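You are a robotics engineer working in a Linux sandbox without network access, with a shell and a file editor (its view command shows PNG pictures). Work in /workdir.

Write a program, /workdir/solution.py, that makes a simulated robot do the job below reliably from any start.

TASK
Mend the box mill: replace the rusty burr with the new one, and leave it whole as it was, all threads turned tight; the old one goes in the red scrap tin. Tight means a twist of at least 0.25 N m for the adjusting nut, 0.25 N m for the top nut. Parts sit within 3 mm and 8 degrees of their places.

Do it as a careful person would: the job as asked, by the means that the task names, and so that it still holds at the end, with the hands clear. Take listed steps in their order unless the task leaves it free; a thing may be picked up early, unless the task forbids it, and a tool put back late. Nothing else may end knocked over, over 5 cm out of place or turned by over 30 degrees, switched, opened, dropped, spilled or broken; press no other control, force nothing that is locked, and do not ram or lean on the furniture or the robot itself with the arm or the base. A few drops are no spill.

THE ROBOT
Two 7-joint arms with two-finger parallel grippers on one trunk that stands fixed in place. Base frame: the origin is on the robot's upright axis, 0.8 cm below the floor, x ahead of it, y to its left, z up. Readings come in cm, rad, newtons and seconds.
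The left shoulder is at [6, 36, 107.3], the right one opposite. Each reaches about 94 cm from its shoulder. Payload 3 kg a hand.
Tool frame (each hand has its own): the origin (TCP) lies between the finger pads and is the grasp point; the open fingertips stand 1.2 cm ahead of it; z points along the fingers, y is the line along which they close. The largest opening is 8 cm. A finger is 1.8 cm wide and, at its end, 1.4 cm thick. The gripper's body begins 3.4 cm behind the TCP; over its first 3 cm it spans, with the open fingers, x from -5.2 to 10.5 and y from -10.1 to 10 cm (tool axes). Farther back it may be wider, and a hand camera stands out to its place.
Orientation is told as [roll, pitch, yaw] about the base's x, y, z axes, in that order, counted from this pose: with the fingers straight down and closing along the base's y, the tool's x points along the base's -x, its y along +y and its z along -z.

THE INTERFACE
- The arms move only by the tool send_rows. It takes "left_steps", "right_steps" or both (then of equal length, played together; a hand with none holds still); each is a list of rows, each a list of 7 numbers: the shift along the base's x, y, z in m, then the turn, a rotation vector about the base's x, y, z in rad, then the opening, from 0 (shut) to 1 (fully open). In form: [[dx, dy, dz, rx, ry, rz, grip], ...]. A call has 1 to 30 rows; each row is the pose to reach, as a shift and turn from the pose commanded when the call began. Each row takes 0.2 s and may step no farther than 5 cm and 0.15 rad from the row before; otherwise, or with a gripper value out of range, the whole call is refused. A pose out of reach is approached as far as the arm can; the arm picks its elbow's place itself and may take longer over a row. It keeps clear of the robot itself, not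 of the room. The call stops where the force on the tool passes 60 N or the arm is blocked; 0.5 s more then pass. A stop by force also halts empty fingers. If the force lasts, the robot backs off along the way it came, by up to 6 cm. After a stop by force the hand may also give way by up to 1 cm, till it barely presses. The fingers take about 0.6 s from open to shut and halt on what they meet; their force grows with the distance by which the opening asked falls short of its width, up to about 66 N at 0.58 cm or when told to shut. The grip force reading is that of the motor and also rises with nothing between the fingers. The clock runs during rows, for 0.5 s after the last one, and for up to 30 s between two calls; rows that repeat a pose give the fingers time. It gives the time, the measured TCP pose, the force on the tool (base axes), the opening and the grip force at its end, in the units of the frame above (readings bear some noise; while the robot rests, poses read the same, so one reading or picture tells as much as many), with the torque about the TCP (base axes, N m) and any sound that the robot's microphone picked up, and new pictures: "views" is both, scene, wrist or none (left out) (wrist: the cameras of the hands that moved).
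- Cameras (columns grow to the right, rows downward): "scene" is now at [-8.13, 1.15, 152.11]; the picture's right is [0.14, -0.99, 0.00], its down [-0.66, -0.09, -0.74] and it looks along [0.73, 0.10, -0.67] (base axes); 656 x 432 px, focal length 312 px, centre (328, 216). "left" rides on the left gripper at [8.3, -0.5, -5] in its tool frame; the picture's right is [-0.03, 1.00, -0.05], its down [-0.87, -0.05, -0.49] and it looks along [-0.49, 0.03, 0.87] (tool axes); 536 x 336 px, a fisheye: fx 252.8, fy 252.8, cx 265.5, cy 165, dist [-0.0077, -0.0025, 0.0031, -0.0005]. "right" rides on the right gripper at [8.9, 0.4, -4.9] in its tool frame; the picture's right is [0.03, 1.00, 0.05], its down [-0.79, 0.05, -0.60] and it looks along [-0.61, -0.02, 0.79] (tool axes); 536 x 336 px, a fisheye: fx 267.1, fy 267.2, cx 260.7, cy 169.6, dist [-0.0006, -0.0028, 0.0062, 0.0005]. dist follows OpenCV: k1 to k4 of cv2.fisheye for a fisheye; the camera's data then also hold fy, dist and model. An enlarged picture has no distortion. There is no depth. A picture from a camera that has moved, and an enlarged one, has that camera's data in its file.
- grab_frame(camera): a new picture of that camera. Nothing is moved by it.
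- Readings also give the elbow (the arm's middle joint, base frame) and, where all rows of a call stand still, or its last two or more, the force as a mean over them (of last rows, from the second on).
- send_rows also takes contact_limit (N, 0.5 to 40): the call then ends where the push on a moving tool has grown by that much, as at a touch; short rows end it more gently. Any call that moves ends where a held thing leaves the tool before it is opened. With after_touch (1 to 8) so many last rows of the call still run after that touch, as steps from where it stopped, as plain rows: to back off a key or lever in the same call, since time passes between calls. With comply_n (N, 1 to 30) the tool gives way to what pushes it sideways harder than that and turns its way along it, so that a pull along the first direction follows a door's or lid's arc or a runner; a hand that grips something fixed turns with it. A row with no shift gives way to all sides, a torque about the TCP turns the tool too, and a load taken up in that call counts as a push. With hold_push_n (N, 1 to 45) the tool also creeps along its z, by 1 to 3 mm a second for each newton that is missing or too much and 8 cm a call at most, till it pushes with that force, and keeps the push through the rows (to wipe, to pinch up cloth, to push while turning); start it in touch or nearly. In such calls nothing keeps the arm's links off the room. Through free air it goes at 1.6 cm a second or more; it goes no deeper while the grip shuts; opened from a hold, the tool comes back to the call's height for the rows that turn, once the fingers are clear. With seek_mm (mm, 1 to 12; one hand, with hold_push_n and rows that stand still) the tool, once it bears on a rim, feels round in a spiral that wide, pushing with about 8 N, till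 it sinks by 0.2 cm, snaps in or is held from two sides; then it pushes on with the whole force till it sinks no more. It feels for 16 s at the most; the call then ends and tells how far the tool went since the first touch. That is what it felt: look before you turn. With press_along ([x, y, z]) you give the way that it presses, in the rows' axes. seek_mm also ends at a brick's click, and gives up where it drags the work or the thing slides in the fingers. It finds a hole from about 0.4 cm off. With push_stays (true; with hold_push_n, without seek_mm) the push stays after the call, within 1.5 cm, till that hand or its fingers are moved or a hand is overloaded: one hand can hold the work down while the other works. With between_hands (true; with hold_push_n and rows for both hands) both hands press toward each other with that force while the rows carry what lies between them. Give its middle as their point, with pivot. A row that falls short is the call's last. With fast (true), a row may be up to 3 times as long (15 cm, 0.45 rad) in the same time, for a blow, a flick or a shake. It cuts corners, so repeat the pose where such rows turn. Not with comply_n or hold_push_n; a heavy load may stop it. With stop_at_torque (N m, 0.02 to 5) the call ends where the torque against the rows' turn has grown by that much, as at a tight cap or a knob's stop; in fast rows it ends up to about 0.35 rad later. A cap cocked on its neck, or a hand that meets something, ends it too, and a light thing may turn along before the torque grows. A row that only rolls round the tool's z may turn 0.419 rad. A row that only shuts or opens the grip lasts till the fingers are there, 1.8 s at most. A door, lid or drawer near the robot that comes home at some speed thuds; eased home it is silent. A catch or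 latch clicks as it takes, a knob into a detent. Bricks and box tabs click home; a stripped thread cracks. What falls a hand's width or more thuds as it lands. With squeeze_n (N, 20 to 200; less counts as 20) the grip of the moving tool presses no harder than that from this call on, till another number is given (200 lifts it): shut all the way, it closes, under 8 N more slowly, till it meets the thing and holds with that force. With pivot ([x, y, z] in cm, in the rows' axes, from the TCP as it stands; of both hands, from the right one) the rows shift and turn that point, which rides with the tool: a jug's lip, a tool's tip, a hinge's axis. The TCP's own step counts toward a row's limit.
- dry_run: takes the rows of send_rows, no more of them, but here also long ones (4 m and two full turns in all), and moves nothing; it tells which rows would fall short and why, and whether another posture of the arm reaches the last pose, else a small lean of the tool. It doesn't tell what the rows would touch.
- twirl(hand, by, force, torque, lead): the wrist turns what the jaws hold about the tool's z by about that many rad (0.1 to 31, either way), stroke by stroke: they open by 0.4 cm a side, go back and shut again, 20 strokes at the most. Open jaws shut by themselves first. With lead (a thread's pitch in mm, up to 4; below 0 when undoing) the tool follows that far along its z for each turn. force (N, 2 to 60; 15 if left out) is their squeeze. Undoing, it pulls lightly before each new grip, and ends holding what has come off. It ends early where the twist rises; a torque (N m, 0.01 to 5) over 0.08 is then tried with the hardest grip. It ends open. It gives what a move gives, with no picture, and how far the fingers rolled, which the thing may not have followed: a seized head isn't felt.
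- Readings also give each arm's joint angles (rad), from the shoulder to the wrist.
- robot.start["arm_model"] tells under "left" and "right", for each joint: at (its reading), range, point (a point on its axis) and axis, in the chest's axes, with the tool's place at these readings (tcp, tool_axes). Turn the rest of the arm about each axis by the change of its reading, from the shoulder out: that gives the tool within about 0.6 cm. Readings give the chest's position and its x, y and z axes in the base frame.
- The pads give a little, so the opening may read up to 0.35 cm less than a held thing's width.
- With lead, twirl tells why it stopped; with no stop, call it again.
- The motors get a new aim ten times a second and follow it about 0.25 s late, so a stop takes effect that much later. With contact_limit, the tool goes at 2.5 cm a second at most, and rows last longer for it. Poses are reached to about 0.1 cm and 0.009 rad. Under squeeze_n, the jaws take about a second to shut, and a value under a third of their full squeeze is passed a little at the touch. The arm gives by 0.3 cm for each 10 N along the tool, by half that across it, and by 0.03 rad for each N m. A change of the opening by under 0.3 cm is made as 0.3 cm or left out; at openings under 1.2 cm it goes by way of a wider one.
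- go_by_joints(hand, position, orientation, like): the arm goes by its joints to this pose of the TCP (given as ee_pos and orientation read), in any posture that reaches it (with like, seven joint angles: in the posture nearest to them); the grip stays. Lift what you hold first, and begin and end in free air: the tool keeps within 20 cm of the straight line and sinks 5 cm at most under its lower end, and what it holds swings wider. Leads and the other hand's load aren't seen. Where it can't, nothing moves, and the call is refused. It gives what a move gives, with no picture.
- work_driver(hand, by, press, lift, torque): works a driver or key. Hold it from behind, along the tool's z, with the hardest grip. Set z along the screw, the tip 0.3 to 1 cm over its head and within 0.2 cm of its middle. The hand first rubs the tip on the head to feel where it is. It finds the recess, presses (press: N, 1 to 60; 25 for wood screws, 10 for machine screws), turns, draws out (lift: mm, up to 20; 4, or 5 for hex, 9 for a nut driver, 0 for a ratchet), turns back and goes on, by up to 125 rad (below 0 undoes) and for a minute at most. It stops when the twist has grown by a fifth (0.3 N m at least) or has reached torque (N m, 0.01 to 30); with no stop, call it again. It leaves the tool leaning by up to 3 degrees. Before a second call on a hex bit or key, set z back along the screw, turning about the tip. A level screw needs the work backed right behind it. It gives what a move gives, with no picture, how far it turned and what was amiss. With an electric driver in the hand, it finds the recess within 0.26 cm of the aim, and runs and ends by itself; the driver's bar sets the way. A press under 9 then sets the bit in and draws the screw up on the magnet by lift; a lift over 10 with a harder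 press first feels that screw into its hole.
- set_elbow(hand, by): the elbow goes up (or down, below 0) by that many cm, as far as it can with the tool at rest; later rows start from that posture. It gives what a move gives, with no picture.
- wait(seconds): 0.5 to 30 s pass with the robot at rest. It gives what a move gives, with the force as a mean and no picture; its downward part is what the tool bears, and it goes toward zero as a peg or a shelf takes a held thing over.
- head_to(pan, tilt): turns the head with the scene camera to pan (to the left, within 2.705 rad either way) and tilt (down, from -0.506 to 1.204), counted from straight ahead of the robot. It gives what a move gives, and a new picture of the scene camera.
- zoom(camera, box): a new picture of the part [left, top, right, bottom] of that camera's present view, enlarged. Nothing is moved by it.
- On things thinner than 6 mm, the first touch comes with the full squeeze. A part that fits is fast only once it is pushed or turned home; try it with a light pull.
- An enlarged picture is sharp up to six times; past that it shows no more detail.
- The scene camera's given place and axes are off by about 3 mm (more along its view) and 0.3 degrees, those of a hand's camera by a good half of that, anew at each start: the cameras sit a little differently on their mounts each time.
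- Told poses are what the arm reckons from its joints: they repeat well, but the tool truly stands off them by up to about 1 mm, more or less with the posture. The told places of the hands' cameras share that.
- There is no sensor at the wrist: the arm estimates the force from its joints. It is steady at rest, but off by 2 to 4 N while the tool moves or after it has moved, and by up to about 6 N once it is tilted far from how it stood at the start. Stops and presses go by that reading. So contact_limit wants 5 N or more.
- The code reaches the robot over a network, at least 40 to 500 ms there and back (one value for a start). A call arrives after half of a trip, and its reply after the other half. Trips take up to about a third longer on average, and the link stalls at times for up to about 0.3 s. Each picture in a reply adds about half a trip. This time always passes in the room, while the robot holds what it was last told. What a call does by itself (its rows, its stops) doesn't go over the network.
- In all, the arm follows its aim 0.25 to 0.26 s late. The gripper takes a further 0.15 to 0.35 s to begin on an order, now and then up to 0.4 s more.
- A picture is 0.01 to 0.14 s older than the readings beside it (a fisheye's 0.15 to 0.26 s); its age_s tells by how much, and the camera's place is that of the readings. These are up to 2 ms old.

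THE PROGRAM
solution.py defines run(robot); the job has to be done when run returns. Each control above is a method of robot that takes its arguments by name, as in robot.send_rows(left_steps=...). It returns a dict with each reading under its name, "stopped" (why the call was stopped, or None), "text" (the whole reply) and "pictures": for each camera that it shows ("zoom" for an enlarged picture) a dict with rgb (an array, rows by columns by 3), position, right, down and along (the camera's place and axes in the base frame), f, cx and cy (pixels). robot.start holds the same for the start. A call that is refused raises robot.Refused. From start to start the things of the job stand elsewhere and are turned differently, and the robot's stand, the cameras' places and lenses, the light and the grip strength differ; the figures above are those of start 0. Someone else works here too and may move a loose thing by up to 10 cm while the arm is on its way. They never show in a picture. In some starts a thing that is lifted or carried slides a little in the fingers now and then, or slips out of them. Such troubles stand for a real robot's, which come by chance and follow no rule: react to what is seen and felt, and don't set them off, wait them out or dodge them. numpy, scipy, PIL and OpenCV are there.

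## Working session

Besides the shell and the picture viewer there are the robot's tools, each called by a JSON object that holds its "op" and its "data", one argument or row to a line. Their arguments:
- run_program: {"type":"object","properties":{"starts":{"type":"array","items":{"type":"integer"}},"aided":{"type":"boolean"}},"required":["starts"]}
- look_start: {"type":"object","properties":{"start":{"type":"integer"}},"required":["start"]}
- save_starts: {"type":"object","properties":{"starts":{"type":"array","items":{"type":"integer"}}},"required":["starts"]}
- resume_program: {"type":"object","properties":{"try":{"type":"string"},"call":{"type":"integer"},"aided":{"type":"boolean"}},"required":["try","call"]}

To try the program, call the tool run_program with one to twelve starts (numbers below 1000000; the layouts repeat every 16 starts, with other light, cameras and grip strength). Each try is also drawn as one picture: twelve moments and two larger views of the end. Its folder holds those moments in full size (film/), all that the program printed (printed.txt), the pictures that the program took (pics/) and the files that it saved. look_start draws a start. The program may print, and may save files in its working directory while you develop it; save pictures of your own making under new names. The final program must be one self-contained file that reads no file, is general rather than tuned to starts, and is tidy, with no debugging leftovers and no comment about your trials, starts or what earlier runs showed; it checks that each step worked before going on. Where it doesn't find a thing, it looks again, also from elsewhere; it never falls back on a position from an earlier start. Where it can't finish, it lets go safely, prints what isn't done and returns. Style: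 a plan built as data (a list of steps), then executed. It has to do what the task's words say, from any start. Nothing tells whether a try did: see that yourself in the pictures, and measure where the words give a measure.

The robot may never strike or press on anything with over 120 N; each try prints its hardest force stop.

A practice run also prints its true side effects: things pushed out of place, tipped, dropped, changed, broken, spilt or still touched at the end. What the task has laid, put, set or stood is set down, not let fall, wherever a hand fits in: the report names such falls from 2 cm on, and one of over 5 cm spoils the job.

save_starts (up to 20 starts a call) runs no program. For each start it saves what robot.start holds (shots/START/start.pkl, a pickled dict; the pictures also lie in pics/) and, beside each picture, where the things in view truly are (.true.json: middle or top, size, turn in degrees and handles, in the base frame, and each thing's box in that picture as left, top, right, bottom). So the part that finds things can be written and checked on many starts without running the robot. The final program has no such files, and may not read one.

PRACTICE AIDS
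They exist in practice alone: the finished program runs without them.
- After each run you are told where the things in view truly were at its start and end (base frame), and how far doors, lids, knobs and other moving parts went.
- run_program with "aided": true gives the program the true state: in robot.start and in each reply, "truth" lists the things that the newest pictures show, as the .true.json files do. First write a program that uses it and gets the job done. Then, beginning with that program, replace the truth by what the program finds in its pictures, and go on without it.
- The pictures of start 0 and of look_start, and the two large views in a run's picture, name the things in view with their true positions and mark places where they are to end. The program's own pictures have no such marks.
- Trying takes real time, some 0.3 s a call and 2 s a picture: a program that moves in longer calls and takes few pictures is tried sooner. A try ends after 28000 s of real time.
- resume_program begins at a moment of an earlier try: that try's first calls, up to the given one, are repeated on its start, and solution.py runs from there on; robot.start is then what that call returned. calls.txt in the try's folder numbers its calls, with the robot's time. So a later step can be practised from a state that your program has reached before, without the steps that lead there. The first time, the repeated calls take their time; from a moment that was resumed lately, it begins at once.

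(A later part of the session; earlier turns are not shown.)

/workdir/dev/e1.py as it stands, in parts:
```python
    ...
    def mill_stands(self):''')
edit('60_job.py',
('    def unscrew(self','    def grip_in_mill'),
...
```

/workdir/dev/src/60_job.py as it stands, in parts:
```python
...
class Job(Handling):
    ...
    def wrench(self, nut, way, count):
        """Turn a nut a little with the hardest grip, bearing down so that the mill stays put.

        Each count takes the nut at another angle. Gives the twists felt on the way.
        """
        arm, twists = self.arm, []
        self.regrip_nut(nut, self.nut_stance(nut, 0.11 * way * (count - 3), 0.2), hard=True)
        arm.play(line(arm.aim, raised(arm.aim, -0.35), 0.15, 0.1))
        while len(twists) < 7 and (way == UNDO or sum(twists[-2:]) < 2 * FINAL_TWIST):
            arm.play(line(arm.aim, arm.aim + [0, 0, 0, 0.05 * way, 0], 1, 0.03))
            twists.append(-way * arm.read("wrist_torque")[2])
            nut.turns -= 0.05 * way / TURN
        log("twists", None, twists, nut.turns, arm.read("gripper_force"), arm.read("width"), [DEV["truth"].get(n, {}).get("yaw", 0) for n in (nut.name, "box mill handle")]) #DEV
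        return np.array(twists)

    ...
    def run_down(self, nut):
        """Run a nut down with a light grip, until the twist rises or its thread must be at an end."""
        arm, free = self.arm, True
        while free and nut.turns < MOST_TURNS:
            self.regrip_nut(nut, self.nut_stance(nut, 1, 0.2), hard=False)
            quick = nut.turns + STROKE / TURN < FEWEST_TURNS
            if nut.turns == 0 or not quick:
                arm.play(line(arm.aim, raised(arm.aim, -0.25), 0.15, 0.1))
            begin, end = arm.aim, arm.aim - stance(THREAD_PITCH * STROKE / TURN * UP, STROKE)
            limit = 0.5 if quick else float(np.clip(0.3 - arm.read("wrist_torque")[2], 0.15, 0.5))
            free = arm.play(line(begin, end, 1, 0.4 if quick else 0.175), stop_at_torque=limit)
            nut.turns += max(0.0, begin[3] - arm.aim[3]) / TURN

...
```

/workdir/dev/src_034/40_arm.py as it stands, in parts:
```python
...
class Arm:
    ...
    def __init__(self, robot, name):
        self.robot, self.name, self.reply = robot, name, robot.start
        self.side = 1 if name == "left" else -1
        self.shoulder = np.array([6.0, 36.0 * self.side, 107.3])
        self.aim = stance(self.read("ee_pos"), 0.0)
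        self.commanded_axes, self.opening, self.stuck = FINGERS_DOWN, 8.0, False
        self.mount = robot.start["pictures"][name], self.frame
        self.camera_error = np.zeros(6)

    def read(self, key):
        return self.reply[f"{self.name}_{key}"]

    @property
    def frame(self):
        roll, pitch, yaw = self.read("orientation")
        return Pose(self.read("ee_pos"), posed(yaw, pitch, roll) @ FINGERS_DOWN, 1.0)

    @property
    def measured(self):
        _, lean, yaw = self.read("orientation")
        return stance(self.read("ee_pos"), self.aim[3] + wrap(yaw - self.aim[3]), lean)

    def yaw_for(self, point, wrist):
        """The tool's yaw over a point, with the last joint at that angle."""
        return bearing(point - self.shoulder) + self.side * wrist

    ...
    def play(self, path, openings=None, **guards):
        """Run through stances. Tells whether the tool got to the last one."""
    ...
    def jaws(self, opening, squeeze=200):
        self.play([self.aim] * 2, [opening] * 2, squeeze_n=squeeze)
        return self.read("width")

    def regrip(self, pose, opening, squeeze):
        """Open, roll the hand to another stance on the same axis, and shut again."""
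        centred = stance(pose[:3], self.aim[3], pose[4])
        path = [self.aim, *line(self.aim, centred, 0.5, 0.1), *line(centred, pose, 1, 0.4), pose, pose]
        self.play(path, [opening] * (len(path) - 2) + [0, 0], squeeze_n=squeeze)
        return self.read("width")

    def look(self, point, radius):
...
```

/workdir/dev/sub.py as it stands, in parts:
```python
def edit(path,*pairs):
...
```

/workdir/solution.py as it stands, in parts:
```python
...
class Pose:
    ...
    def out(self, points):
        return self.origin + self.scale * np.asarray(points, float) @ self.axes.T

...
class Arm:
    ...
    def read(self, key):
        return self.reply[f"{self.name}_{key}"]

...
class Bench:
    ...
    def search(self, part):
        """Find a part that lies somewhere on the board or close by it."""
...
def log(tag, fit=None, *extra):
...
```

View /workdir/runs/035_start108/film.png

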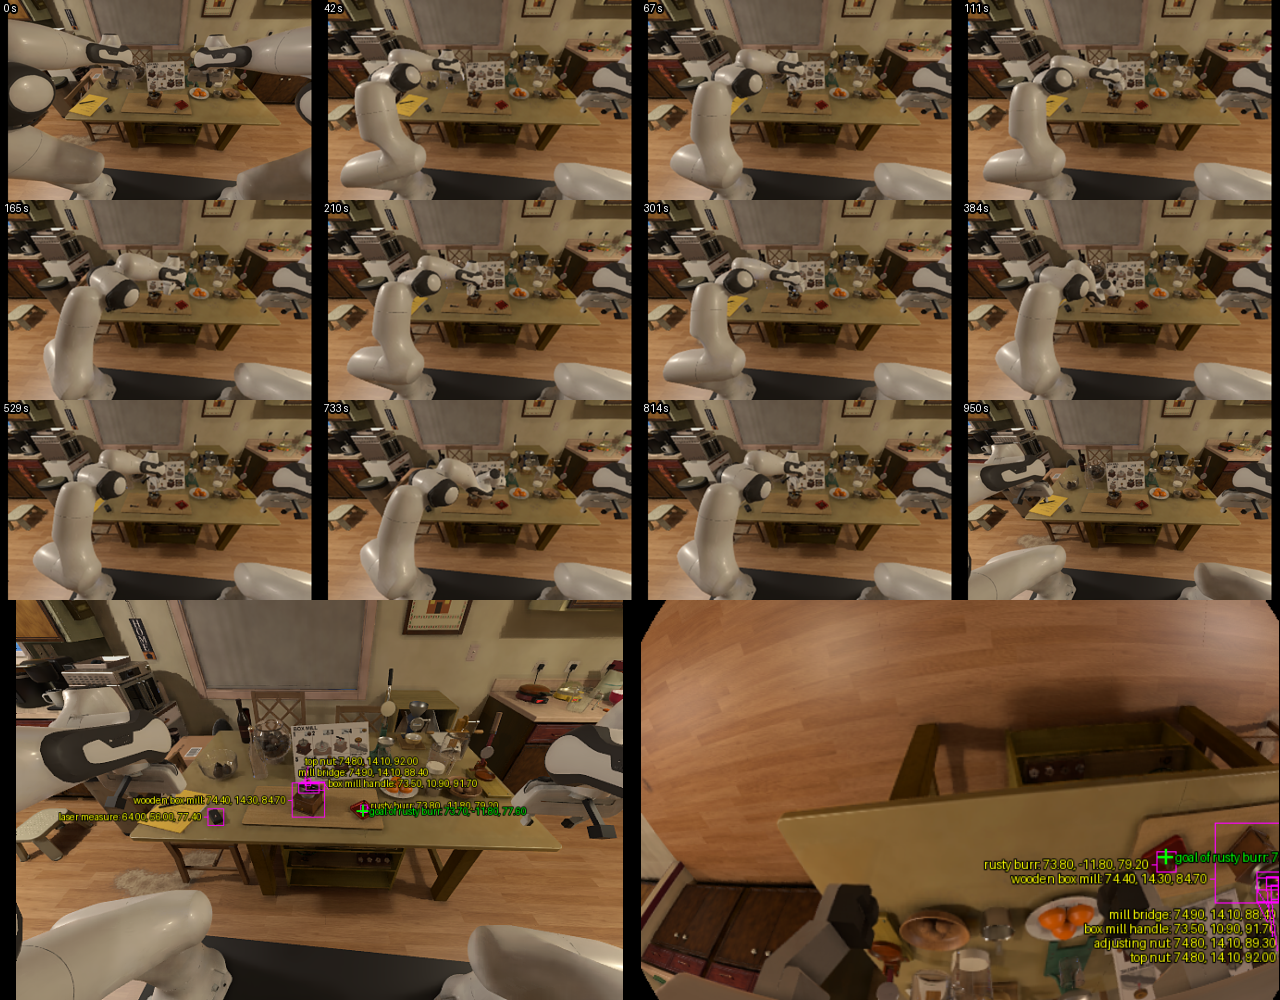

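```bash
cd /workdir && cat dev/src/*.py > solution.py && cat > dev/t_bias.py <<'E'
import re,glob,numpy as np,sys
for f in sorted(sum([glob.glob(f'/workdir/runs/{r}_*/log.txt') for r in sys.argv[1:]],[])):
    L=open(f).read().split('\n'); out=[]
    for name in ('adjusting nut','top nut'):
        try: a=[i for i,l in enumerate(L) if '== tighten the '+name in l][-1]
        except IndexError: continue
        b=next(i for i in range(a+1,len(L)) if '==' in L[i])
        tz=lambda l:float(re.search(r'Tz(\S+)',l).group(1))
        pre=[tz(l) for l in L[a-14:a+6] if 'Tz' in l]
        grips=[tz(l) for l in L[a:b] if 'squeeze_n' in l]
        tw=[np.array(re.search(r'\| \[(.*?)\]',l).group(1).split(),float) for l in L[a:b] if 'twists' in l]
        fo=[float(l.split()[-1]) for l in L[a:b] if 'follow' in l]
        g=[l for l in L[a:b] if 'twists' in l][-1].split(']')[2].split()[1]
        best=max(np.convolve(t,[.5,.5],'valid').max() for t in tw)
        out.append(f"pre {np.mean(pre):5.2f}±{np.std(pre):.2f} grip {np.mean(grips):5.2f}±{np.std(grips):.2f} n{len(tw)} last {tw[-1][-2:].mean():.2f} best {best:.2f} drag {fo[-1]-fo[0]:3.0f}")
    print(f.split('/')[-2][4:].ljust(9),g,' | '.join(out))
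E
python3 dev/t_bias.py 026 033 034
```

```text
start0    65.9 pre  0.08±0.08 grip -0.06±0.15 n1 last 0.67 best 0.67 drag   0
start12   47.4 pre  0.07±0.05 grip  0.05±0.10 n1 last 0.66 best 0.66 drag   0 | pre  0.14±0.10 grip  0.10±0.07 n2 last 0.73 best 0.73 drag  -1
start14   67.0 pre -0.05±0.06 grip -0.08±0.08 n1 last 0.77 best 0.77 drag   0 | pre -0.04±0.10 grip -0.04±0.09 n1 last 0.57 best 0.57 drag   0
start15   30.7 pre  0.07±0.07 grip  0.06±0.05 n1 last 0.66 best 0.66 drag   0 | pre  0.10±0.07 grip  0.10±0.07 n3 last 0.56 best 0.56 drag   0
start3    33.7 pre -0.04±0.05 grip -0.02±0.07 n2 last 0.57 best 0.57 drag   0 | pre -0.01±0.06 grip -0.00±0.09 n6 last 0.00 best 0.49 drag  -1
start5    34.3 pre  0.03±0.07 grip  0.03±0.07 n1 last 0.55 best 0.55 drag   0 | pre -0.04±0.07 grip  0.01±0.07 n7 last 0.23 best 0.48 drag  -1
start9    36.3 pre  0.11±0.05 grip  0.06±0.04 n1 last 0.44 best 0.55 drag  -6 | pre  0.08±0.05 grip  0.12±0.05 n3 last 0.53 best 0.53 drag  -1
start1    56.7 pre  0.02±0.15 grip  0.04±0.12 n1 last 0.83 best 0.83 drag   0 | pre -0.02±0.06 grip  0.05±0.11 n1 last 0.61 best 0.61 drag   0
start11   52.8 pre  0.03±0.02 grip  0.02±0.07 n1 last 0.58 best 0.58 drag   0 | pre  0.10±0.05 grip  0.03±0.06 n1 last 0.65 best 0.65 drag   0
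start13   57.3 pre  0.01±0.05 grip -0.02±0.06 n1 last 0.57 best 0.57 drag   0 | pre  0.07±0.03 grip  0.02±0.07 n3 last 0.60 best 0.60 drag   0
start16   57.3 
start20   41.8 pre  0.05±0.03 grip  0.00±0.05 n1 last 0.55 best 0.55 drag   0 | pre  0.02±0.04 grip  0.01±0.09 n2 last 0.52 best 0.52 drag   0
start6    47.9 pre -0.02±0.13 grip -0.02±0.07 n1 last 0.59 best 0.59 drag   0 | pre -0.05±0.13 grip -0.02±0.10 n4 last 0.65 best 0.65 drag   0
start101  45.9 pre -0.09±0.11 grip -0.09±0.07 n1 last 0.55 best 0.55 drag -14 | pre -0.01±0.07 grip -0.07±0.06 n3 last 0.43 best 0.47 drag -18
start103  41.8 pre  0.05±0.06 grip  0.02±0.10 n1 last 0.67 best 0.67 drag   0 | pre  0.07±0.08 grip  0.02±0.09 n2 last 0.60 best 0.60 drag  -1
start104  40.1 pre  0.02±0.06 grip -0.04±0.07 n1 last 0.56 best 0.56 drag  -1 | pre -0.02±0.09 grip -0.06±0.10 n2 last 0.14 best 0.51 drag   0
start105  34.9 pre  0.09±0.05 grip  0.06±0.05 n1 last 0.64 best 0.64 drag   0 | pre  0.01±0.06 grip  0.04±0.06 n6 last 0.23 best 0.41 drag  -1
start106  46.9 pre  0.28±0.10 grip  0.26±0.11 n1 last 0.65 best 0.65 drag   0 | pre  0.23±0.06 grip  0.22±0.07 n3 last 0.60 best 0.60 drag   0
start108  58.7 pre -0.11±0.09 grip -0.13±0.09 n1 last 0.60 best 0.60 drag  -3 | pre -0.16±0.05 grip -0.10±0.05 n2 last 0.57 best 0.57 drag  -2
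start110  68.3 pre  0.00±0.06 grip -0.00±0.06 n1 last 0.60 best 0.60 drag   0 | pre  0.00±0.06 grip -0.04±0.06 n2 last 0.57 best 0.57 drag   0
start111  35.3 pre -0.04±0.13 grip -0.09±0.08 n2 last 0.59 best 0.59 drag   0 | pre -0.01±0.12 grip -0.08±0.07 n6 last 0.10 best 0.44 drag  -1
start112  30.8 pre -0.08±0.11 grip -0.11±0.09 n2 last 0.64 best 0.64 drag  -1 | pre -0.05±0.12 grip -0.12±0.09 n4 last 0.48 best 0.48 drag   0
start96   68.5 pre -0.03±0.05 grip -0.07±0.08 n1 last 0.60 best 0.60 drag   0 | pre  0.01±0.06 grip -0.01±0.05 n2 last 0.56 best 0.56 drag   0
start98   39.3 pre  0.02±0.13 grip  0.02±0.13 n2 last 0.74 best 0.74 drag   0 | pre  0.11±0.05 grip  0.01±0.10 n5 last 0.14 best 0.48 drag  -1
start99   46.2 pre  0.05±0.13 grip  0.00±0.06 n2 last 0.66 best 0.66 drag   0 | pre  0.01±0.06 grip -0.04±0.07 n6 last -0.08 best 0.41 drag   0
```

```bash
cd /workdir/dev && python3 - <<'E'
from sub import edit
edit('40_arm.py', '''        self.camera_error = np.zeros(6)

''', '''        self.camera_error, self.idle_twists = np.zeros(6), [0.0]

''', '''    def yaw_for(self, point, wrist):''', '''    @property
    def twist(self):
        """The torque about the upright, less the reading's offset as the last fresh grips showed it."""
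        return self.read("wrist_torque")[2] - np.mean(self.idle_twists[-12:])

    def yaw_for(self, point, wrist):''',
'''        self.play(path, [opening] * (len(path) - 2) + [0, 0], squeeze_n=squeeze)
        return self.read("width")
''', '''        self.play(path, [opening] * (len(path) - 2) + [0, 0], squeeze_n=squeeze)
        self.idle_twists.append(self.read("wrist_torque")[2])
''', '''        self.play([self.aim] * 2, [opening] * 2, squeeze_n=squeeze)
        return self.read("width")
''', '''        self.play([self.aim] * 2, [opening] * 2, squeeze_n=squeeze)
''')
edit('60_job.py', 'twists.append(-way * arm.read("wrist_torque")[2])', 'twists.append(-way * arm.twist)',
 '0.3 - arm.read("wrist_torque")[2]', '0.3 - arm.twist')
E
grep -n "= *\(self\.\)\?arm\.\(jaws\|regrip\)\|if .*\.jaws(" src/*.py; grep -n "wrist_torque\|\.twist" src/*.py | cut -c1-160
cd .. && cat dev/src/*.py > solution.py && python3 -c "import solution"
```

```text
src/40_arm.py:75:        return self.read("wrist_torque")[2] - np.mean(self.idle_twists[-12:])
src/40_arm.py:205:        self.idle_twists.append(self.read("wrist_torque")[2])
src/60_job.py:54:            twists.append(-way * arm.twist)
src/60_job.py:171:            limit = 0.5 if quick else float(np.clip(0.3 - arm.twist, 0.15, 0.5))
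src/90_dev.py:53:                DEV["lines"].append(f"    {DEV['calls']} t{reply['t']:.1f} n{len(rows)} p{r('ee_pos')} d{fmt(np.array(r('ee_pos')) - goal)} o{r
```

{"op": "run_program", "data": {
  "starts": [161,162,163,164,166,167,168,170,171,172,173,174],
  "aided": false
}}

```text
start 161: the program ran to its end; ended at 734 s after 274 calls; force stops 0; side effects: none; picture: runs/036_start161/film.png
truly, at the start (base frame, cm): wooden box mill middle [69.7, -14.3, 85.9], turned -102.0 degrees; new burr middle [63.3, -26.1, 79.5], turned -147.0 degrees; mill bridge middle [70.2, -14.4, 89.8], turned -102.0 degrees; box mill handle middle [69.4, -18.2, 93.3], turned -102.0 degrees; adjusting nut middle [70.2, -14.4, 90.8], turned -102.0 degrees; top nut middle [70.2, -14.4, 93.7], turned 132.0 degrees; rusty burr middle [70.2, -14.4, 87.6], turned -102.0 degrees; red scrap tin top [67.3, -36.7, 78.2], turned -94.0 degrees; red scrap tin middle [67.3, -36.7, 78.7], turned 176.0 degrees; measure button middle [79.6, 26.6, 79.4], slid to -0.0 (shut 0.0, open 0.3); laser measure middle [81.3, 26.6, 77.9], turned 0.0 degrees; bottle stopper middle [106.6, 15.4, 106.9], turned -5.0 degrees; wire bail middle [106.6, 15.4, 106.4], turned to 0.0 degrees (shut 0.0, open 115.0)
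truly, at the end (base frame, cm): wooden box mill middle [69.8, -14.3, 85.9], turned -102.0 degrees; new burr middle [70.3, -14.4, 87.6], turned -158.0 degrees; mill bridge middle [74.9, -27.8, 78.3], turned -52.0 degrees; box mill handle middle [73.0, 4.5, 79.9], turned 111.0 degrees; adjusting nut middle [70.2, -28.9, 78.3], turned 16.0 degrees; top nut middle [77.7, -36.8, 78.9], turned 138.0 degrees; rusty burr middle [67.5, -36.8, 79.9], turned -13.0 degrees; red scrap tin top [67.3, -36.7, 78.2], turned -94.0 degrees
truly, parts that move: measure button slides from 0 (shut) to 3 (open) mm: -0 at the start, -0 to -0 on the way, -0 at the end; wire bail turns from 0 (shut) to 115 (open) degrees: 0 at the start, 0 to 0 on the way, 0 at the end
put on the bridge: the bridge does not go down the spindle
put on the bridge: the hand met something over the bridge
put on the bridge: the hand met something over the bridge
put on the bridge: the hand met something over the bridge
put on the bridge: the hand met something over the bridge
put on the bridge: the hand met something over the bridge
put on the bridge: the hand met something over the bridge
Not done: put on the bridge; put on the adjusting nut; tighten the adjusting nut; put on the handle; point the handle as it was; put on the top nut; see that the handle has not been swung aside; tighten the top nut; see that the mill stands as it did; see that the rusty burr is still in the tin; let go and take the hand away
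t 734 calls 274 zooms 42 real 1271 cpu 39

start 162: the program ran to its end; ended at 1026 s after 408 calls; force stops 0; side effects: none; picture: runs/036_start162/film.png
truly, at the start (base frame, cm): wooden box mill middle [73.1, 6.7, 84.1], turned -71.0 degrees; new burr middle [58.2, 3.6, 78.0], turned 92.0 degrees; mill bridge middle [73.5, 6.8, 87.9], turned -71.0 degrees; box mill handle middle [74.7, 3.3, 91.3], turned -71.0 degrees; adjusting nut middle [73.5, 6.8, 88.9], turned -71.0 degrees; top nut middle [73.5, 6.8, 91.7], turned 25.0 degrees; rusty burr middle [73.5, 6.8, 85.7], turned -71.0 degrees; red scrap tin top [65.1, -13.9, 76.7], turned -67.0 degrees; red scrap tin middle [65.1, -13.9, 77.1], turned -157.0 degrees; mending board middle [71.2, 11.8, 75.8], turned -95.0 degrees; measure button middle [68.6, 50.5, 78.0], slid to -0.0 (shut 0.0, open 0.3)
truly, at the end (base frame, cm): wooden box mill middle [73.2, 6.6, 84.1], turned -78.0 degrees; new burr middle [73.7, 6.7, 85.7], turned 91.0 degrees; mill bridge middle [73.7, 6.7, 87.9], turned -79.0 degrees; box mill handle middle [74.5, 3.2, 91.4], turned -77.0 degrees; adjusting nut middle [73.6, 6.7, 88.9], turned -11.0 degrees; top nut middle [73.6, 6.7, 91.6], turned -31.0 degrees; rusty burr middle [65.2, -13.8, 78.3], turned -76.0 degrees; red scrap tin top [65.2, -13.9, 76.7], turned -67.0 degrees
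truly, parts that move: measure button slides from 0 (shut) to 3 (open) mm: -0 at the start, -0 to -0 on the way, -0 at the end; wire bail turns from 0 (shut) to 115 (open) degrees: 0 at the start, 0 to 0 on the way, 0 at the end
The adjusting nut took a twist of 0.65 N m.
put on the handle: the part slipped out of the fingers
The top nut took a twist of 0.60 N m.
The mill is mended.
t 1026 calls 408 zooms 65 real 2014 cpu 84

start 163: the program ran to its end; ended at 951 s after 373 calls; force stops 0; side effects: none; picture: runs/036_start163/film.png
truly, at the start (base frame, cm): wooden box mill middle [79.7, -5.8, 84.4], turned -125.0 degrees; new burr middle [65.0, -16.6, 78.1], turned -160.0 degrees; mill bridge middle [80.1, -6.0, 88.4], turned -125.0 degrees; box mill handle middle [77.8, -9.2, 91.7], turned -125.0 degrees; adjusting nut middle [80.1, -6.0, 89.4], turned -125.0 degrees; top nut middle [80.1, -6.0, 92.3], turned -77.0 degrees; rusty burr middle [80.1, -6.0, 86.1], turned -125.0 degrees; red scrap tin top [64.0, -33.7, 76.8], turned -146.0 degrees; red scrap tin middle [64.0, -33.7, 77.2], turned 124.0 degrees; orange half middle [72.2, -57.4, 77.9], turned 42.0 degrees
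truly, at the end (base frame, cm): wooden box mill middle [76.2, -7.3, 84.4], turned -123.0 degrees; new burr middle [76.7, -7.6, 86.1], turned -169.0 degrees; mill bridge middle [76.7, -7.5, 88.4], turned -122.0 degrees; box mill handle middle [74.8, -10.8, 91.9], turned -120.0 degrees; adjusting nut middle [76.6, -7.6, 89.4], turned -89.0 degrees; top nut middle [76.6, -7.6, 92.2], turned 72.0 degrees; rusty burr middle [64.1, -33.7, 78.5], turned 147.0 degrees; red scrap tin top [64.1, -33.7, 76.8], turned -146.0 degrees
truly, parts that move: measure button slides from 0 (shut) to 3 (open) mm: -0 at the start, -0 to -0 on the way, -0 at the end
The adjusting nut took a twist of 0.64 N m.
The top nut took a twist of 0.56 N m.
The mill is mended.
t 951 calls 373 zooms 59 real 1962 cpu 58

start 164: the program ran to its end; ended at 896 s after 385 calls; force stops 0; side effects: none; picture: runs/036_start164/film.png
truly, at the start (base frame, cm): wooden box mill middle [75.0, 10.6, 83.6], turned -84.0 degrees; new burr middle [61.5, -8.6, 77.9], turned 19.0 degrees; mill bridge middle [75.4, 10.6, 87.1], turned -84.0 degrees; box mill handle middle [75.7, 7.2, 90.3], turned -84.0 degrees; adjusting nut middle [75.4, 10.6, 88.0], turned -84.0 degrees; top nut middle [75.4, 10.6, 90.5], turned -84.0 degrees; rusty burr middle [75.4, 10.6, 85.1], turned -84.0 degrees; red scrap tin top [68.2, -18.1, 76.8], turned -4.0 degrees; measure button middle [70.7, 47.5, 78.1], slid to -0.0 (shut 0.0, open 0.3); laser measure middle [72.4, 47.9, 76.5], turned 12.0 degrees; red scrap tin middle [68.2, -18.1, 77.2], turned -94.0 degrees; mending board middle [78.0, 7.5, 75.8], turned -99.0 degrees
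truly, at the end (base frame, cm): wooden box mill middle [74.8, 10.5, 83.6], turned -98.0 degrees; new burr middle [75.2, 10.5, 85.1], turned 28.0 degrees; mill bridge middle [75.2, 10.4, 87.1], turned -98.0 degrees; box mill handle middle [74.7, 7.1, 90.3], turned -99.0 degrees; adjusting nut middle [75.2, 10.5, 88.0], turned 12.0 degrees; top nut middle [75.2, 10.5, 90.5], turned -37.0 degrees; rusty burr middle [68.3, -18.2, 78.3], turned -70.0 degrees; red scrap tin top [68.2, -18.2, 76.8], turned -4.0 degrees
truly, parts that move: measure button slides from 0 (shut) to 3 (open) mm: -0 at the start, -0 to -0 on the way, -0 at the end
The adjusting nut took a twist of 0.66 N m.
The top nut took a twist of 0.43 N m.
The mill is mended.
t 896 calls 385 zooms 56 real 1988 cpu 44

start 166: the program ran to its end; ended at 792 s after 328 calls; force stops 0; side effects: none; picture: runs/036_start166/film.png
truly, at the start (base frame, cm): wooden box mill middle [70.7, 16.8, 86.2], turned -108.0 degrees; new burr middle [68.3, 5.1, 79.8], turned -134.0 degrees; mill bridge middle [71.2, 16.7, 90.1], turned -108.0 degrees; box mill handle middle [70.0, 13.1, 93.7], turned -108.0 degrees; adjusting nut middle [71.2, 16.7, 91.1], turned -108.0 degrees; top nut middle [71.2, 16.7, 93.9], turned -108.0 degrees; rusty burr middle [71.2, 16.7, 87.9], turned -108.0 degrees; red scrap tin top [68.9, -13.9, 78.5], turned -108.0 degrees; red scrap tin middle [68.9, -13.9, 78.9], turned 162.0 degrees; orange half middle [88.5, -32.7, 79.7], turned -17.0 degrees; orange half middle [86.5, -39.2, 79.7], turned -17.0 degrees; fruit plate middle [89.4, -36.6, 78.0], turned -17.0 degrees
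truly, at the end (base frame, cm): wooden box mill middle [70.9, 16.7, 86.2], turned -108.0 degrees; new burr middle [71.3, 16.6, 87.9], turned 139.0 degrees; mill bridge middle [71.3, 16.6, 90.1], turned -108.0 degrees; box mill handle middle [70.3, 13.0, 93.7], turned -105.0 degrees; adjusting nut middle [71.3, 16.6, 91.1], turned 22.0 degrees; top nut middle [71.3, 16.6, 93.9], turned -169.0 degrees; rusty burr middle [69.2, -13.9, 80.2], turned -130.0 degrees; red scrap tin top [69.0, -13.9, 78.5], turned -108.0 degrees
truly, parts that move: wire bail turns from 0 (shut) to 115 (open) degrees: 0 at the start, 0 to 0 on the way, 0 at the end; measure button slides from 0 (shut) to 3 (open) mm: -0 at the start, -0 to -0 on the way, -0 at the end
The adjusting nut took a twist of 0.56 N m.
The top nut took a twist of 0.58 N m.
The mill is mended.
t 792 calls 328 zooms 51 real 1587 cpu 37

start 167: the program ran to its end; ended at 986 s after 382 calls; force stops 0; side effects: none; picture: runs/036_start167/film.png
truly, at the start (base frame, cm): wooden box mill middle [61.2, 29.1, 84.6], turned -77.0 degrees; new burr middle [57.7, 9.1, 78.4], turned 120.0 degrees; mill bridge middle [61.6, 29.2, 88.4], turned -77.0 degrees; box mill handle middle [62.5, 25.5, 91.7], turned -77.0 degrees; adjusting nut middle [61.6, 29.2, 89.4], turned -77.0 degrees; top nut middle [61.6, 29.2, 92.3], turned 10.0 degrees; rusty burr middle [61.6, 29.2, 86.2], turned -77.0 degrees; red scrap tin top [62.0, -1.5, 77.1], turned -148.0 degrees; red scrap tin middle [62.0, -1.5, 77.6], turned 122.0 degrees; measure button middle [49.4, 63.3, 78.4], slid to -0.0 (shut 0.0, open 0.3); mending board middle [65.4, 23.6, 76.1], turned -82.0 degrees; laser measure middle [51.2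, 62.8, 76.9], turned -16.0 degrees
truly, at the end (base frame, cm): wooden box mill middle [61.2, 29.0, 84.6], turned -78.0 degrees; new burr middle [61.6, 29.1, 86.2], turned 69.0 degrees; mill bridge middle [61.6, 29.1, 88.4], turned -78.0 degrees; box mill handle middle [62.4, 25.6, 91.9], turned -78.0 degrees; adjusting nut middle [61.6, 29.1, 89.4], turned -49.0 degrees; top nut middle [61.6, 29.1, 92.1], turned -133.0 degrees; rusty burr middle [62.1, -1.6, 78.8], turned -96.0 degrees; red scrap tin top [62.1, -1.6, 77.1], turned -148.0 degrees; measure button middle [49.4, 63.3, 78.4], slid to -0.0 (shut 0.0, open 0.3); laser measure middle [51.2, 62.8, 76.9], turned -16.0 degrees
truly, parts that move: measure button slides from 0 (shut) to 3 (open) mm: -0 at the start, -0 to -0 on the way, -0 at the end; wire bail turns from 0 (shut) to 115 (open) degrees: 0 at the start, 0 to 0 on the way, 0 at the end
put in the new burr: the fingers did not close on the new burr
The adjusting nut took a twist of 0.66 N m.
The top nut took a twist of 0.43 N m.
The mill is mended.
t 985 calls 382 zooms 59 real 2165 cpu 47

start 168: the program ran to its end; ended at 899 s after 383 calls; force stops 0; side effects: none; picture: runs/036_start168/film.png
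truly, at the start (base frame, cm): wooden box mill middle [68.0, -3.8, 84.5], turned -68.0 degrees; new burr middle [60.1, -17.1, 78.7], turned 64.0 degrees; mill bridge middle [68.4, -3.6, 88.1], turned -68.0 degrees; box mill handle middle [69.7, -6.9, 91.1], turned -68.0 degrees; adjusting nut middle [68.4, -3.6, 88.9], turned -68.0 degrees; top nut middle [68.4, -3.6, 91.6], turned 28.0 degrees; rusty burr middle [68.4, -3.6, 86.0], turned -68.0 degrees; red scrap tin top [67.3, -29.3, 77.6], turned 106.0 degrees; red scrap tin middle [67.3, -29.3, 78.0], turned 16.0 degrees; measure button middle [66.9, 32.4, 79.1], slid to -0.0 (shut 0.0, open 0.3); laser measure middle [68.7, 31.9, 77.5], turned -14.0 degrees; mending board middle [74.1, -7.7, 76.6], turned -96.0 degrees
truly, at the end (base frame, cm): wooden box mill middle [68.1, -3.8, 84.5], turned -75.0 degrees; new burr middle [68.5, -3.6, 86.0], turned 78.0 degrees; mill bridge middle [68.5, -3.7, 88.0], turned -76.0 degrees; box mill handle middle [69.5, -6.9, 91.3], turned -73.0 degrees; adjusting nut middle [68.5, -3.7, 88.9], turned 116.0 degrees; top nut middle [68.5, -3.7, 91.5], turned -29.0 degrees; rusty burr middle [67.5, -29.4, 79.1], turned -90.0 degrees; red scrap tin top [67.4, -29.4, 77.6], turned 106.0 degrees
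truly, parts that move: measure button slides from 0 (shut) to 3 (open) mm: -0 at the start, -0 to -0 on the way, -0 at the end; wire bail turns from 0 (shut) to 115 (open) degrees: 0 at the start, 0 to 0 on the way, 0 at the end
The adjusting nut took a twist of 0.50 N m.
The top nut took a twist of 0.46 N m.
The mill is mended.
t 899 calls 383 zooms 57 real 1973 cpu 45

start 170: the program ran to its end; ended at 882 s after 339 calls; force stops 0; side effects: none; picture: runs/036_start170/film.png
truly, at the start (base frame, cm): wooden box mill middle [58.0, 44.0, 85.4], turned -57.0 degrees; new burr middle [61.3, 32.7, 79.3], turned 135.0 degrees; mill bridge middle [58.4, 44.2, 89.3], turned -57.0 degrees; box mill handle middle [60.5, 41.0, 92.6], turned -57.0 degrees; adjusting nut middle [58.4, 44.2, 90.3], turned -57.0 degrees; top nut middle [58.4, 44.2, 93.2], turned -41.0 degrees; rusty burr middle [58.4, 44.2, 87.1], turned -57.0 degrees; red scrap tin top [67.1, 8.8, 78.0], turned 143.0 degrees; measure button middle [51.6, 74.2, 79.5], slid to -0.0 (shut 0.0, open 0.3); red scrap tin middle [67.1, 8.8, 78.4], turned 53.0 degrees; laser measure middle [53.5, 73.8, 77.9], turned -11.0 degrees; mending board middle [62.6, 34.5, 77.0], turned -76.0 degrees; glass water bottle middle [76.9, 71.9, 92.7], turned 55.0 degrees
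truly, at the end (base frame, cm): wooden box mill middle [58.0, 43.8, 85.4], turned -57.0 degrees; new burr middle [58.4, 44.0, 87.1], turned 50.0 degrees; mill bridge middle [58.4, 44.0, 89.3], turned -58.0 degrees; box mill handle middle [60.5, 41.0, 92.8], turned -56.0 degrees; adjusting nut middle [58.4, 44.0, 90.3], turned 170.0 degrees; top nut middle [58.4, 44.0, 93.0], turned -39.0 degrees; rusty burr middle [67.1, 8.8, 79.6], turned -31.0 degrees; red scrap tin top [67.1, 8.7, 78.0], turned 143.0 degrees; measure button middle [51.6, 74.2, 79.5], slid to -0.0 (shut 0.0, open 0.3)
truly, parts that move: measure button slides from 0 (shut) to 3 (open) mm: -0 at the start, -0 to -0 on the way, -0 at the end
The adjusting nut took a twist of 0.67 N m.
The top nut took a twist of 0.64 N m.
The mill is mended.
t 882 calls 339 zooms 53 real 1928 cpu 38

start 171: the program ran to its end; ended at 947 s after 366 calls; force stops 0; side effects: none; picture: runs/036_start171/film.png
truly, at the start (base frame, cm): wooden box mill middle [73.9, 21.8, 85.7], turned -88.0 degrees; new burr middle [62.4, 22.1, 79.1], turned 133.0 degrees; mill bridge middle [74.3, 21.8, 89.9], turned -88.0 degrees; box mill handle middle [74.4, 17.8, 93.6], turned -88.0 degrees; adjusting nut middle [74.3, 21.8, 90.9], turned -88.0 degrees; top nut middle [74.3, 21.8, 93.9], turned -88.0 degrees; rusty burr middle [74.3, 21.8, 87.5], turned -88.0 degrees; red scrap tin top [72.1, 0.4, 77.7], turned 170.0 degrees; mending board middle [73.3, 25.3, 76.7], turned -89.0 degrees; measure button middle [56.8, 63.4, 78.9], slid to -0.0 (shut 0.0, open 0.3); laser measure middle [58.5, 63.8, 77.4], turned 16.0 degrees; bottle stopper middle [93.7, 59.9, 107.1], turned 29.0 degrees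; wire bail middle [93.7, 59.9, 106.5], turned to 0.0 degrees (shut 0.0, open 115.0); red scrap tin middle [72.1, 0.4, 78.1], turned 80.0 degrees
truly, at the end (base frame, cm): wooden box mill middle [73.8, 21.8, 85.7], turned -89.0 degrees; new burr middle [74.2, 21.7, 87.5], turned 156.0 degrees; mill bridge middle [74.2, 21.7, 89.9], turned -88.0 degrees; box mill handle middle [74.5, 17.8, 93.6], turned -86.0 degrees; adjusting nut middle [74.2, 21.8, 90.9], turned 11.0 degrees; top nut middle [74.2, 21.8, 93.9], turned 5.0 degrees; rusty burr middle [72.1, 0.5, 79.5], turned -93.0 degrees; red scrap tin top [72.1, 0.4, 77.7], turned 170.0 degrees; measure button middle [56.8, 63.4, 78.9], slid to -0.0 (shut 0.0, open 0.3); laser measure middle [58.5, 63.8, 77.4], turned 16.0 degrees
truly, parts that move: measure button slides from 0 (shut) to 3 (open) mm: -0 at the start, -0 to -0 on the way, -0 at the end; wire bail turns from 0 (shut) to 115 (open) degrees: 0 at the start, 0 to 0 on the way, 0 at the end
The adjusting nut took a twist of 0.62 N m.
The top nut took a twist of 0.60 N m.
The mill is mended.
t 947 calls 366 zooms 54 real 1951 cpu 42

start 172: the program ran to its end; ended at 795 s after 326 calls; force stops 0; side effects: none; picture: runs/036_start172/film.png
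truly, at the start (base frame, cm): wooden box mill middle [74.2, 14.0, 84.7], turned -106.0 degrees; new burr middle [65.2, -6.0, 78.8], turned -121.0 degrees; mill bridge middle [74.6, 13.9, 88.4], turned -106.0 degrees; box mill handle middle [73.6, 10.4, 91.5], turned -106.0 degrees; adjusting nut middle [74.6, 13.9, 89.3], turned -106.0 degrees; top nut middle [74.6, 13.9, 92.2], turned 50.0 degrees; rusty burr middle [74.6, 13.9, 86.3], turned -106.0 degrees; red scrap tin top [73.7, -11.7, 77.6], turned 128.0 degrees; red scrap tin middle [73.7, -11.7, 78.0], turned 38.0 degrees; mending board middle [75.9, 11.7, 76.6], turned -88.0 degrees; measure button middle [62.7, 54.9, 78.8], slid to -0.0 (shut 0.0, open 0.3); bottle stopper middle [99.7, 45.2, 104.3], turned 31.0 degrees; wire bail middle [99.7, 45.2, 103.8], turned to 0.0 degrees (shut 0.0, open 115.0); laser measure middle [64.0, 56.0, 77.4], turned 43.0 degrees; orange half middle [92.1, -28.0, 78.7], turned 3.0 degrees
truly, at the end (base frame, cm): wooden box mill middle [74.2, 13.9, 84.7], turned -101.0 degrees; new burr middle [74.7, 13.8, 86.3], turned 166.0 degrees; mill bridge middle [74.7, 13.8, 88.4], turned -101.0 degrees; box mill handle middle [74.1, 10.3, 91.7], turned -98.0 degrees; adjusting nut middle [74.6, 13.8, 89.3], turned -155.0 degrees; top nut middle [74.6, 13.8, 92.0], turned 134.0 degrees; rusty burr middle [73.8, -11.8, 79.2], turned -123.0 degrees; red scrap tin top [73.7, -11.8, 77.6], turned 128.0 degrees; measure button middle [62.7, 54.9, 78.8], slid to -0.0 (shut 0.0, open 0.3); laser measure middle [64.0, 56.0, 77.4], turned 43.0 degrees
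truly, parts that move: measure button slides from 0 (shut) to 3 (open) mm: -0 at the start, -0 to -0 on the way, -0 at the end; wire bail turns from 0 (shut) to 115 (open) degrees: 0 at the start, 0 to 0 on the way, 0 at the end
The adjusting nut took a twist of 0.79 N m.
The top nut took a twist of 0.58 N m.
The mill is mended.
t 795 calls 326 zooms 51 real 1603 cpu 38

start 173: the program ran to its end; ended at 887 s after 353 calls; force stops 0; side effects: none; picture: runs/036_start173/film.png
truly, at the start (base frame, cm): wooden box mill middle [70.6, 1.8, 83.9], turned -115.0 degrees; new burr middle [57.1, -9.0, 78.1], turned 2.0 degrees; mill bridge middle [70.9, 1.7, 87.5], turned -115.0 degrees; box mill handle middle [69.5, -1.5, 90.7], turned -115.0 degrees; adjusting nut middle [70.9, 1.7, 88.4], turned -115.0 degrees; top nut middle [70.9, 1.7, 90.9], turned -115.0 degrees; rusty burr middle [70.9, 1.7, 85.4], turned -115.0 degrees; red scrap tin top [61.7, -25.0, 77.0], turned 91.0 degrees; red scrap tin middle [61.7, -25.0, 77.4], turned 1.0 degrees; measure button middle [62.3, 38.1, 78.2], slid to -0.0 (shut 0.0, open 0.3); mending board middle [69.6, -4.2, 76.1], turned -93.0 degrees; laser measure middle [64.0, 37.8, 76.8], turned -10.0 degrees; orange half middle [79.9, -48.6, 78.2], turned 35.0 degrees; glass water bottle middle [94.1, 32.2, 90.1], turned 30.0 degrees
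truly, at the end (base frame, cm): wooden box mill middle [70.8, 1.7, 83.9], turned -115.0 degrees; new burr middle [71.2, 1.5, 85.4], turned -6.0 degrees; mill bridge middle [71.2, 1.5, 87.5], turned -115.0 degrees; box mill handle middle [70.0, -1.7, 90.7], turned -111.0 degrees; adjusting nut middle [71.2, 1.5, 88.4], turned -95.0 degrees; top nut middle [71.2, 1.5, 90.9], turned -13.0 degrees; rusty burr middle [61.7, -25.1, 78.5], turned -136.0 degrees; red scrap tin top [61.8, -25.0, 77.0], turned 91.0 degrees; measure button middle [62.3, 38.1, 78.2], slid to -0.0 (shut 0.0, open 0.3)
truly, parts that move: measure button slides from 0 (shut) to 3 (open) mm: -0 at the start, -0 to -0 on the way, -0 at the end
The adjusting nut took a twist of 0.60 N m.
The top nut took a twist of 0.63 N m.
The mill is mended.
t 887 calls 353 zooms 52 real 1918 cpu 39

start 174: the program ran to its end; ended at 908 s after 352 calls; force stops 0; side effects: none; picture: runs/036_start174/film.png
truly, at the start (base frame, cm): wooden box mill middle [77.1, 20.3, 84.8], turned -108.0 degrees; new burr middle [66.7, -4.9, 78.2], turned 167.0 degrees; mill bridge middle [77.5, 20.2, 89.0], turned -108.0 degrees; box mill handle middle [76.3, 16.4, 92.7], turned -108.0 degrees; adjusting nut middle [77.5, 20.2, 90.0], turned -108.0 degrees; top nut middle [77.5, 20.2, 93.0], turned -108.0 degrees; rusty burr middle [77.5, 20.2, 86.6], turned -108.0 degrees; red scrap tin top [77.9, -10.3, 76.8], turned -169.0 degrees; measure button middle [63.4, 57.5, 78.1], slid to -0.0 (shut 0.0, open 0.3); laser measure middle [65.1, 57.0, 76.6], turned -16.0 degrees
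truly, at the end (base frame, cm): wooden box mill middle [77.1, 20.4, 84.8], turned -108.0 degrees; new burr middle [77.5, 20.2, 86.6], turned -175.0 degrees; mill bridge middle [77.6, 20.2, 89.0], turned -108.0 degrees; box mill handle middle [76.5, 16.5, 92.7], turned -107.0 degrees; adjusting nut middle [77.6, 20.2, 90.0], turned 120.0 degrees; top nut middle [77.6, 20.2, 93.0], turned -104.0 degrees; rusty burr middle [78.0, -10.3, 78.6], turned -128.0 degrees; red scrap tin top [77.9, -10.3, 76.8], turned -169.0 degrees; measure button middle [63.4, 57.5, 78.1], slid to -0.0 (shut 0.0, open 0.3)
truly, parts that move: measure button slides from 0 (shut) to 3 (open) mm: -0 at the start, -0 to -0 on the way, -0 at the end; wire bail turns from 0 (shut) to 115 (open) degrees: 0 at the start, 0 to 0 on the way, 0 at the end
The adjusting nut took a twist of 0.66 N m.
The top nut took a twist of 0.64 N m.
The mill is mended.
t 908 calls 352 zooms 52 real 1905 cpu 40
```

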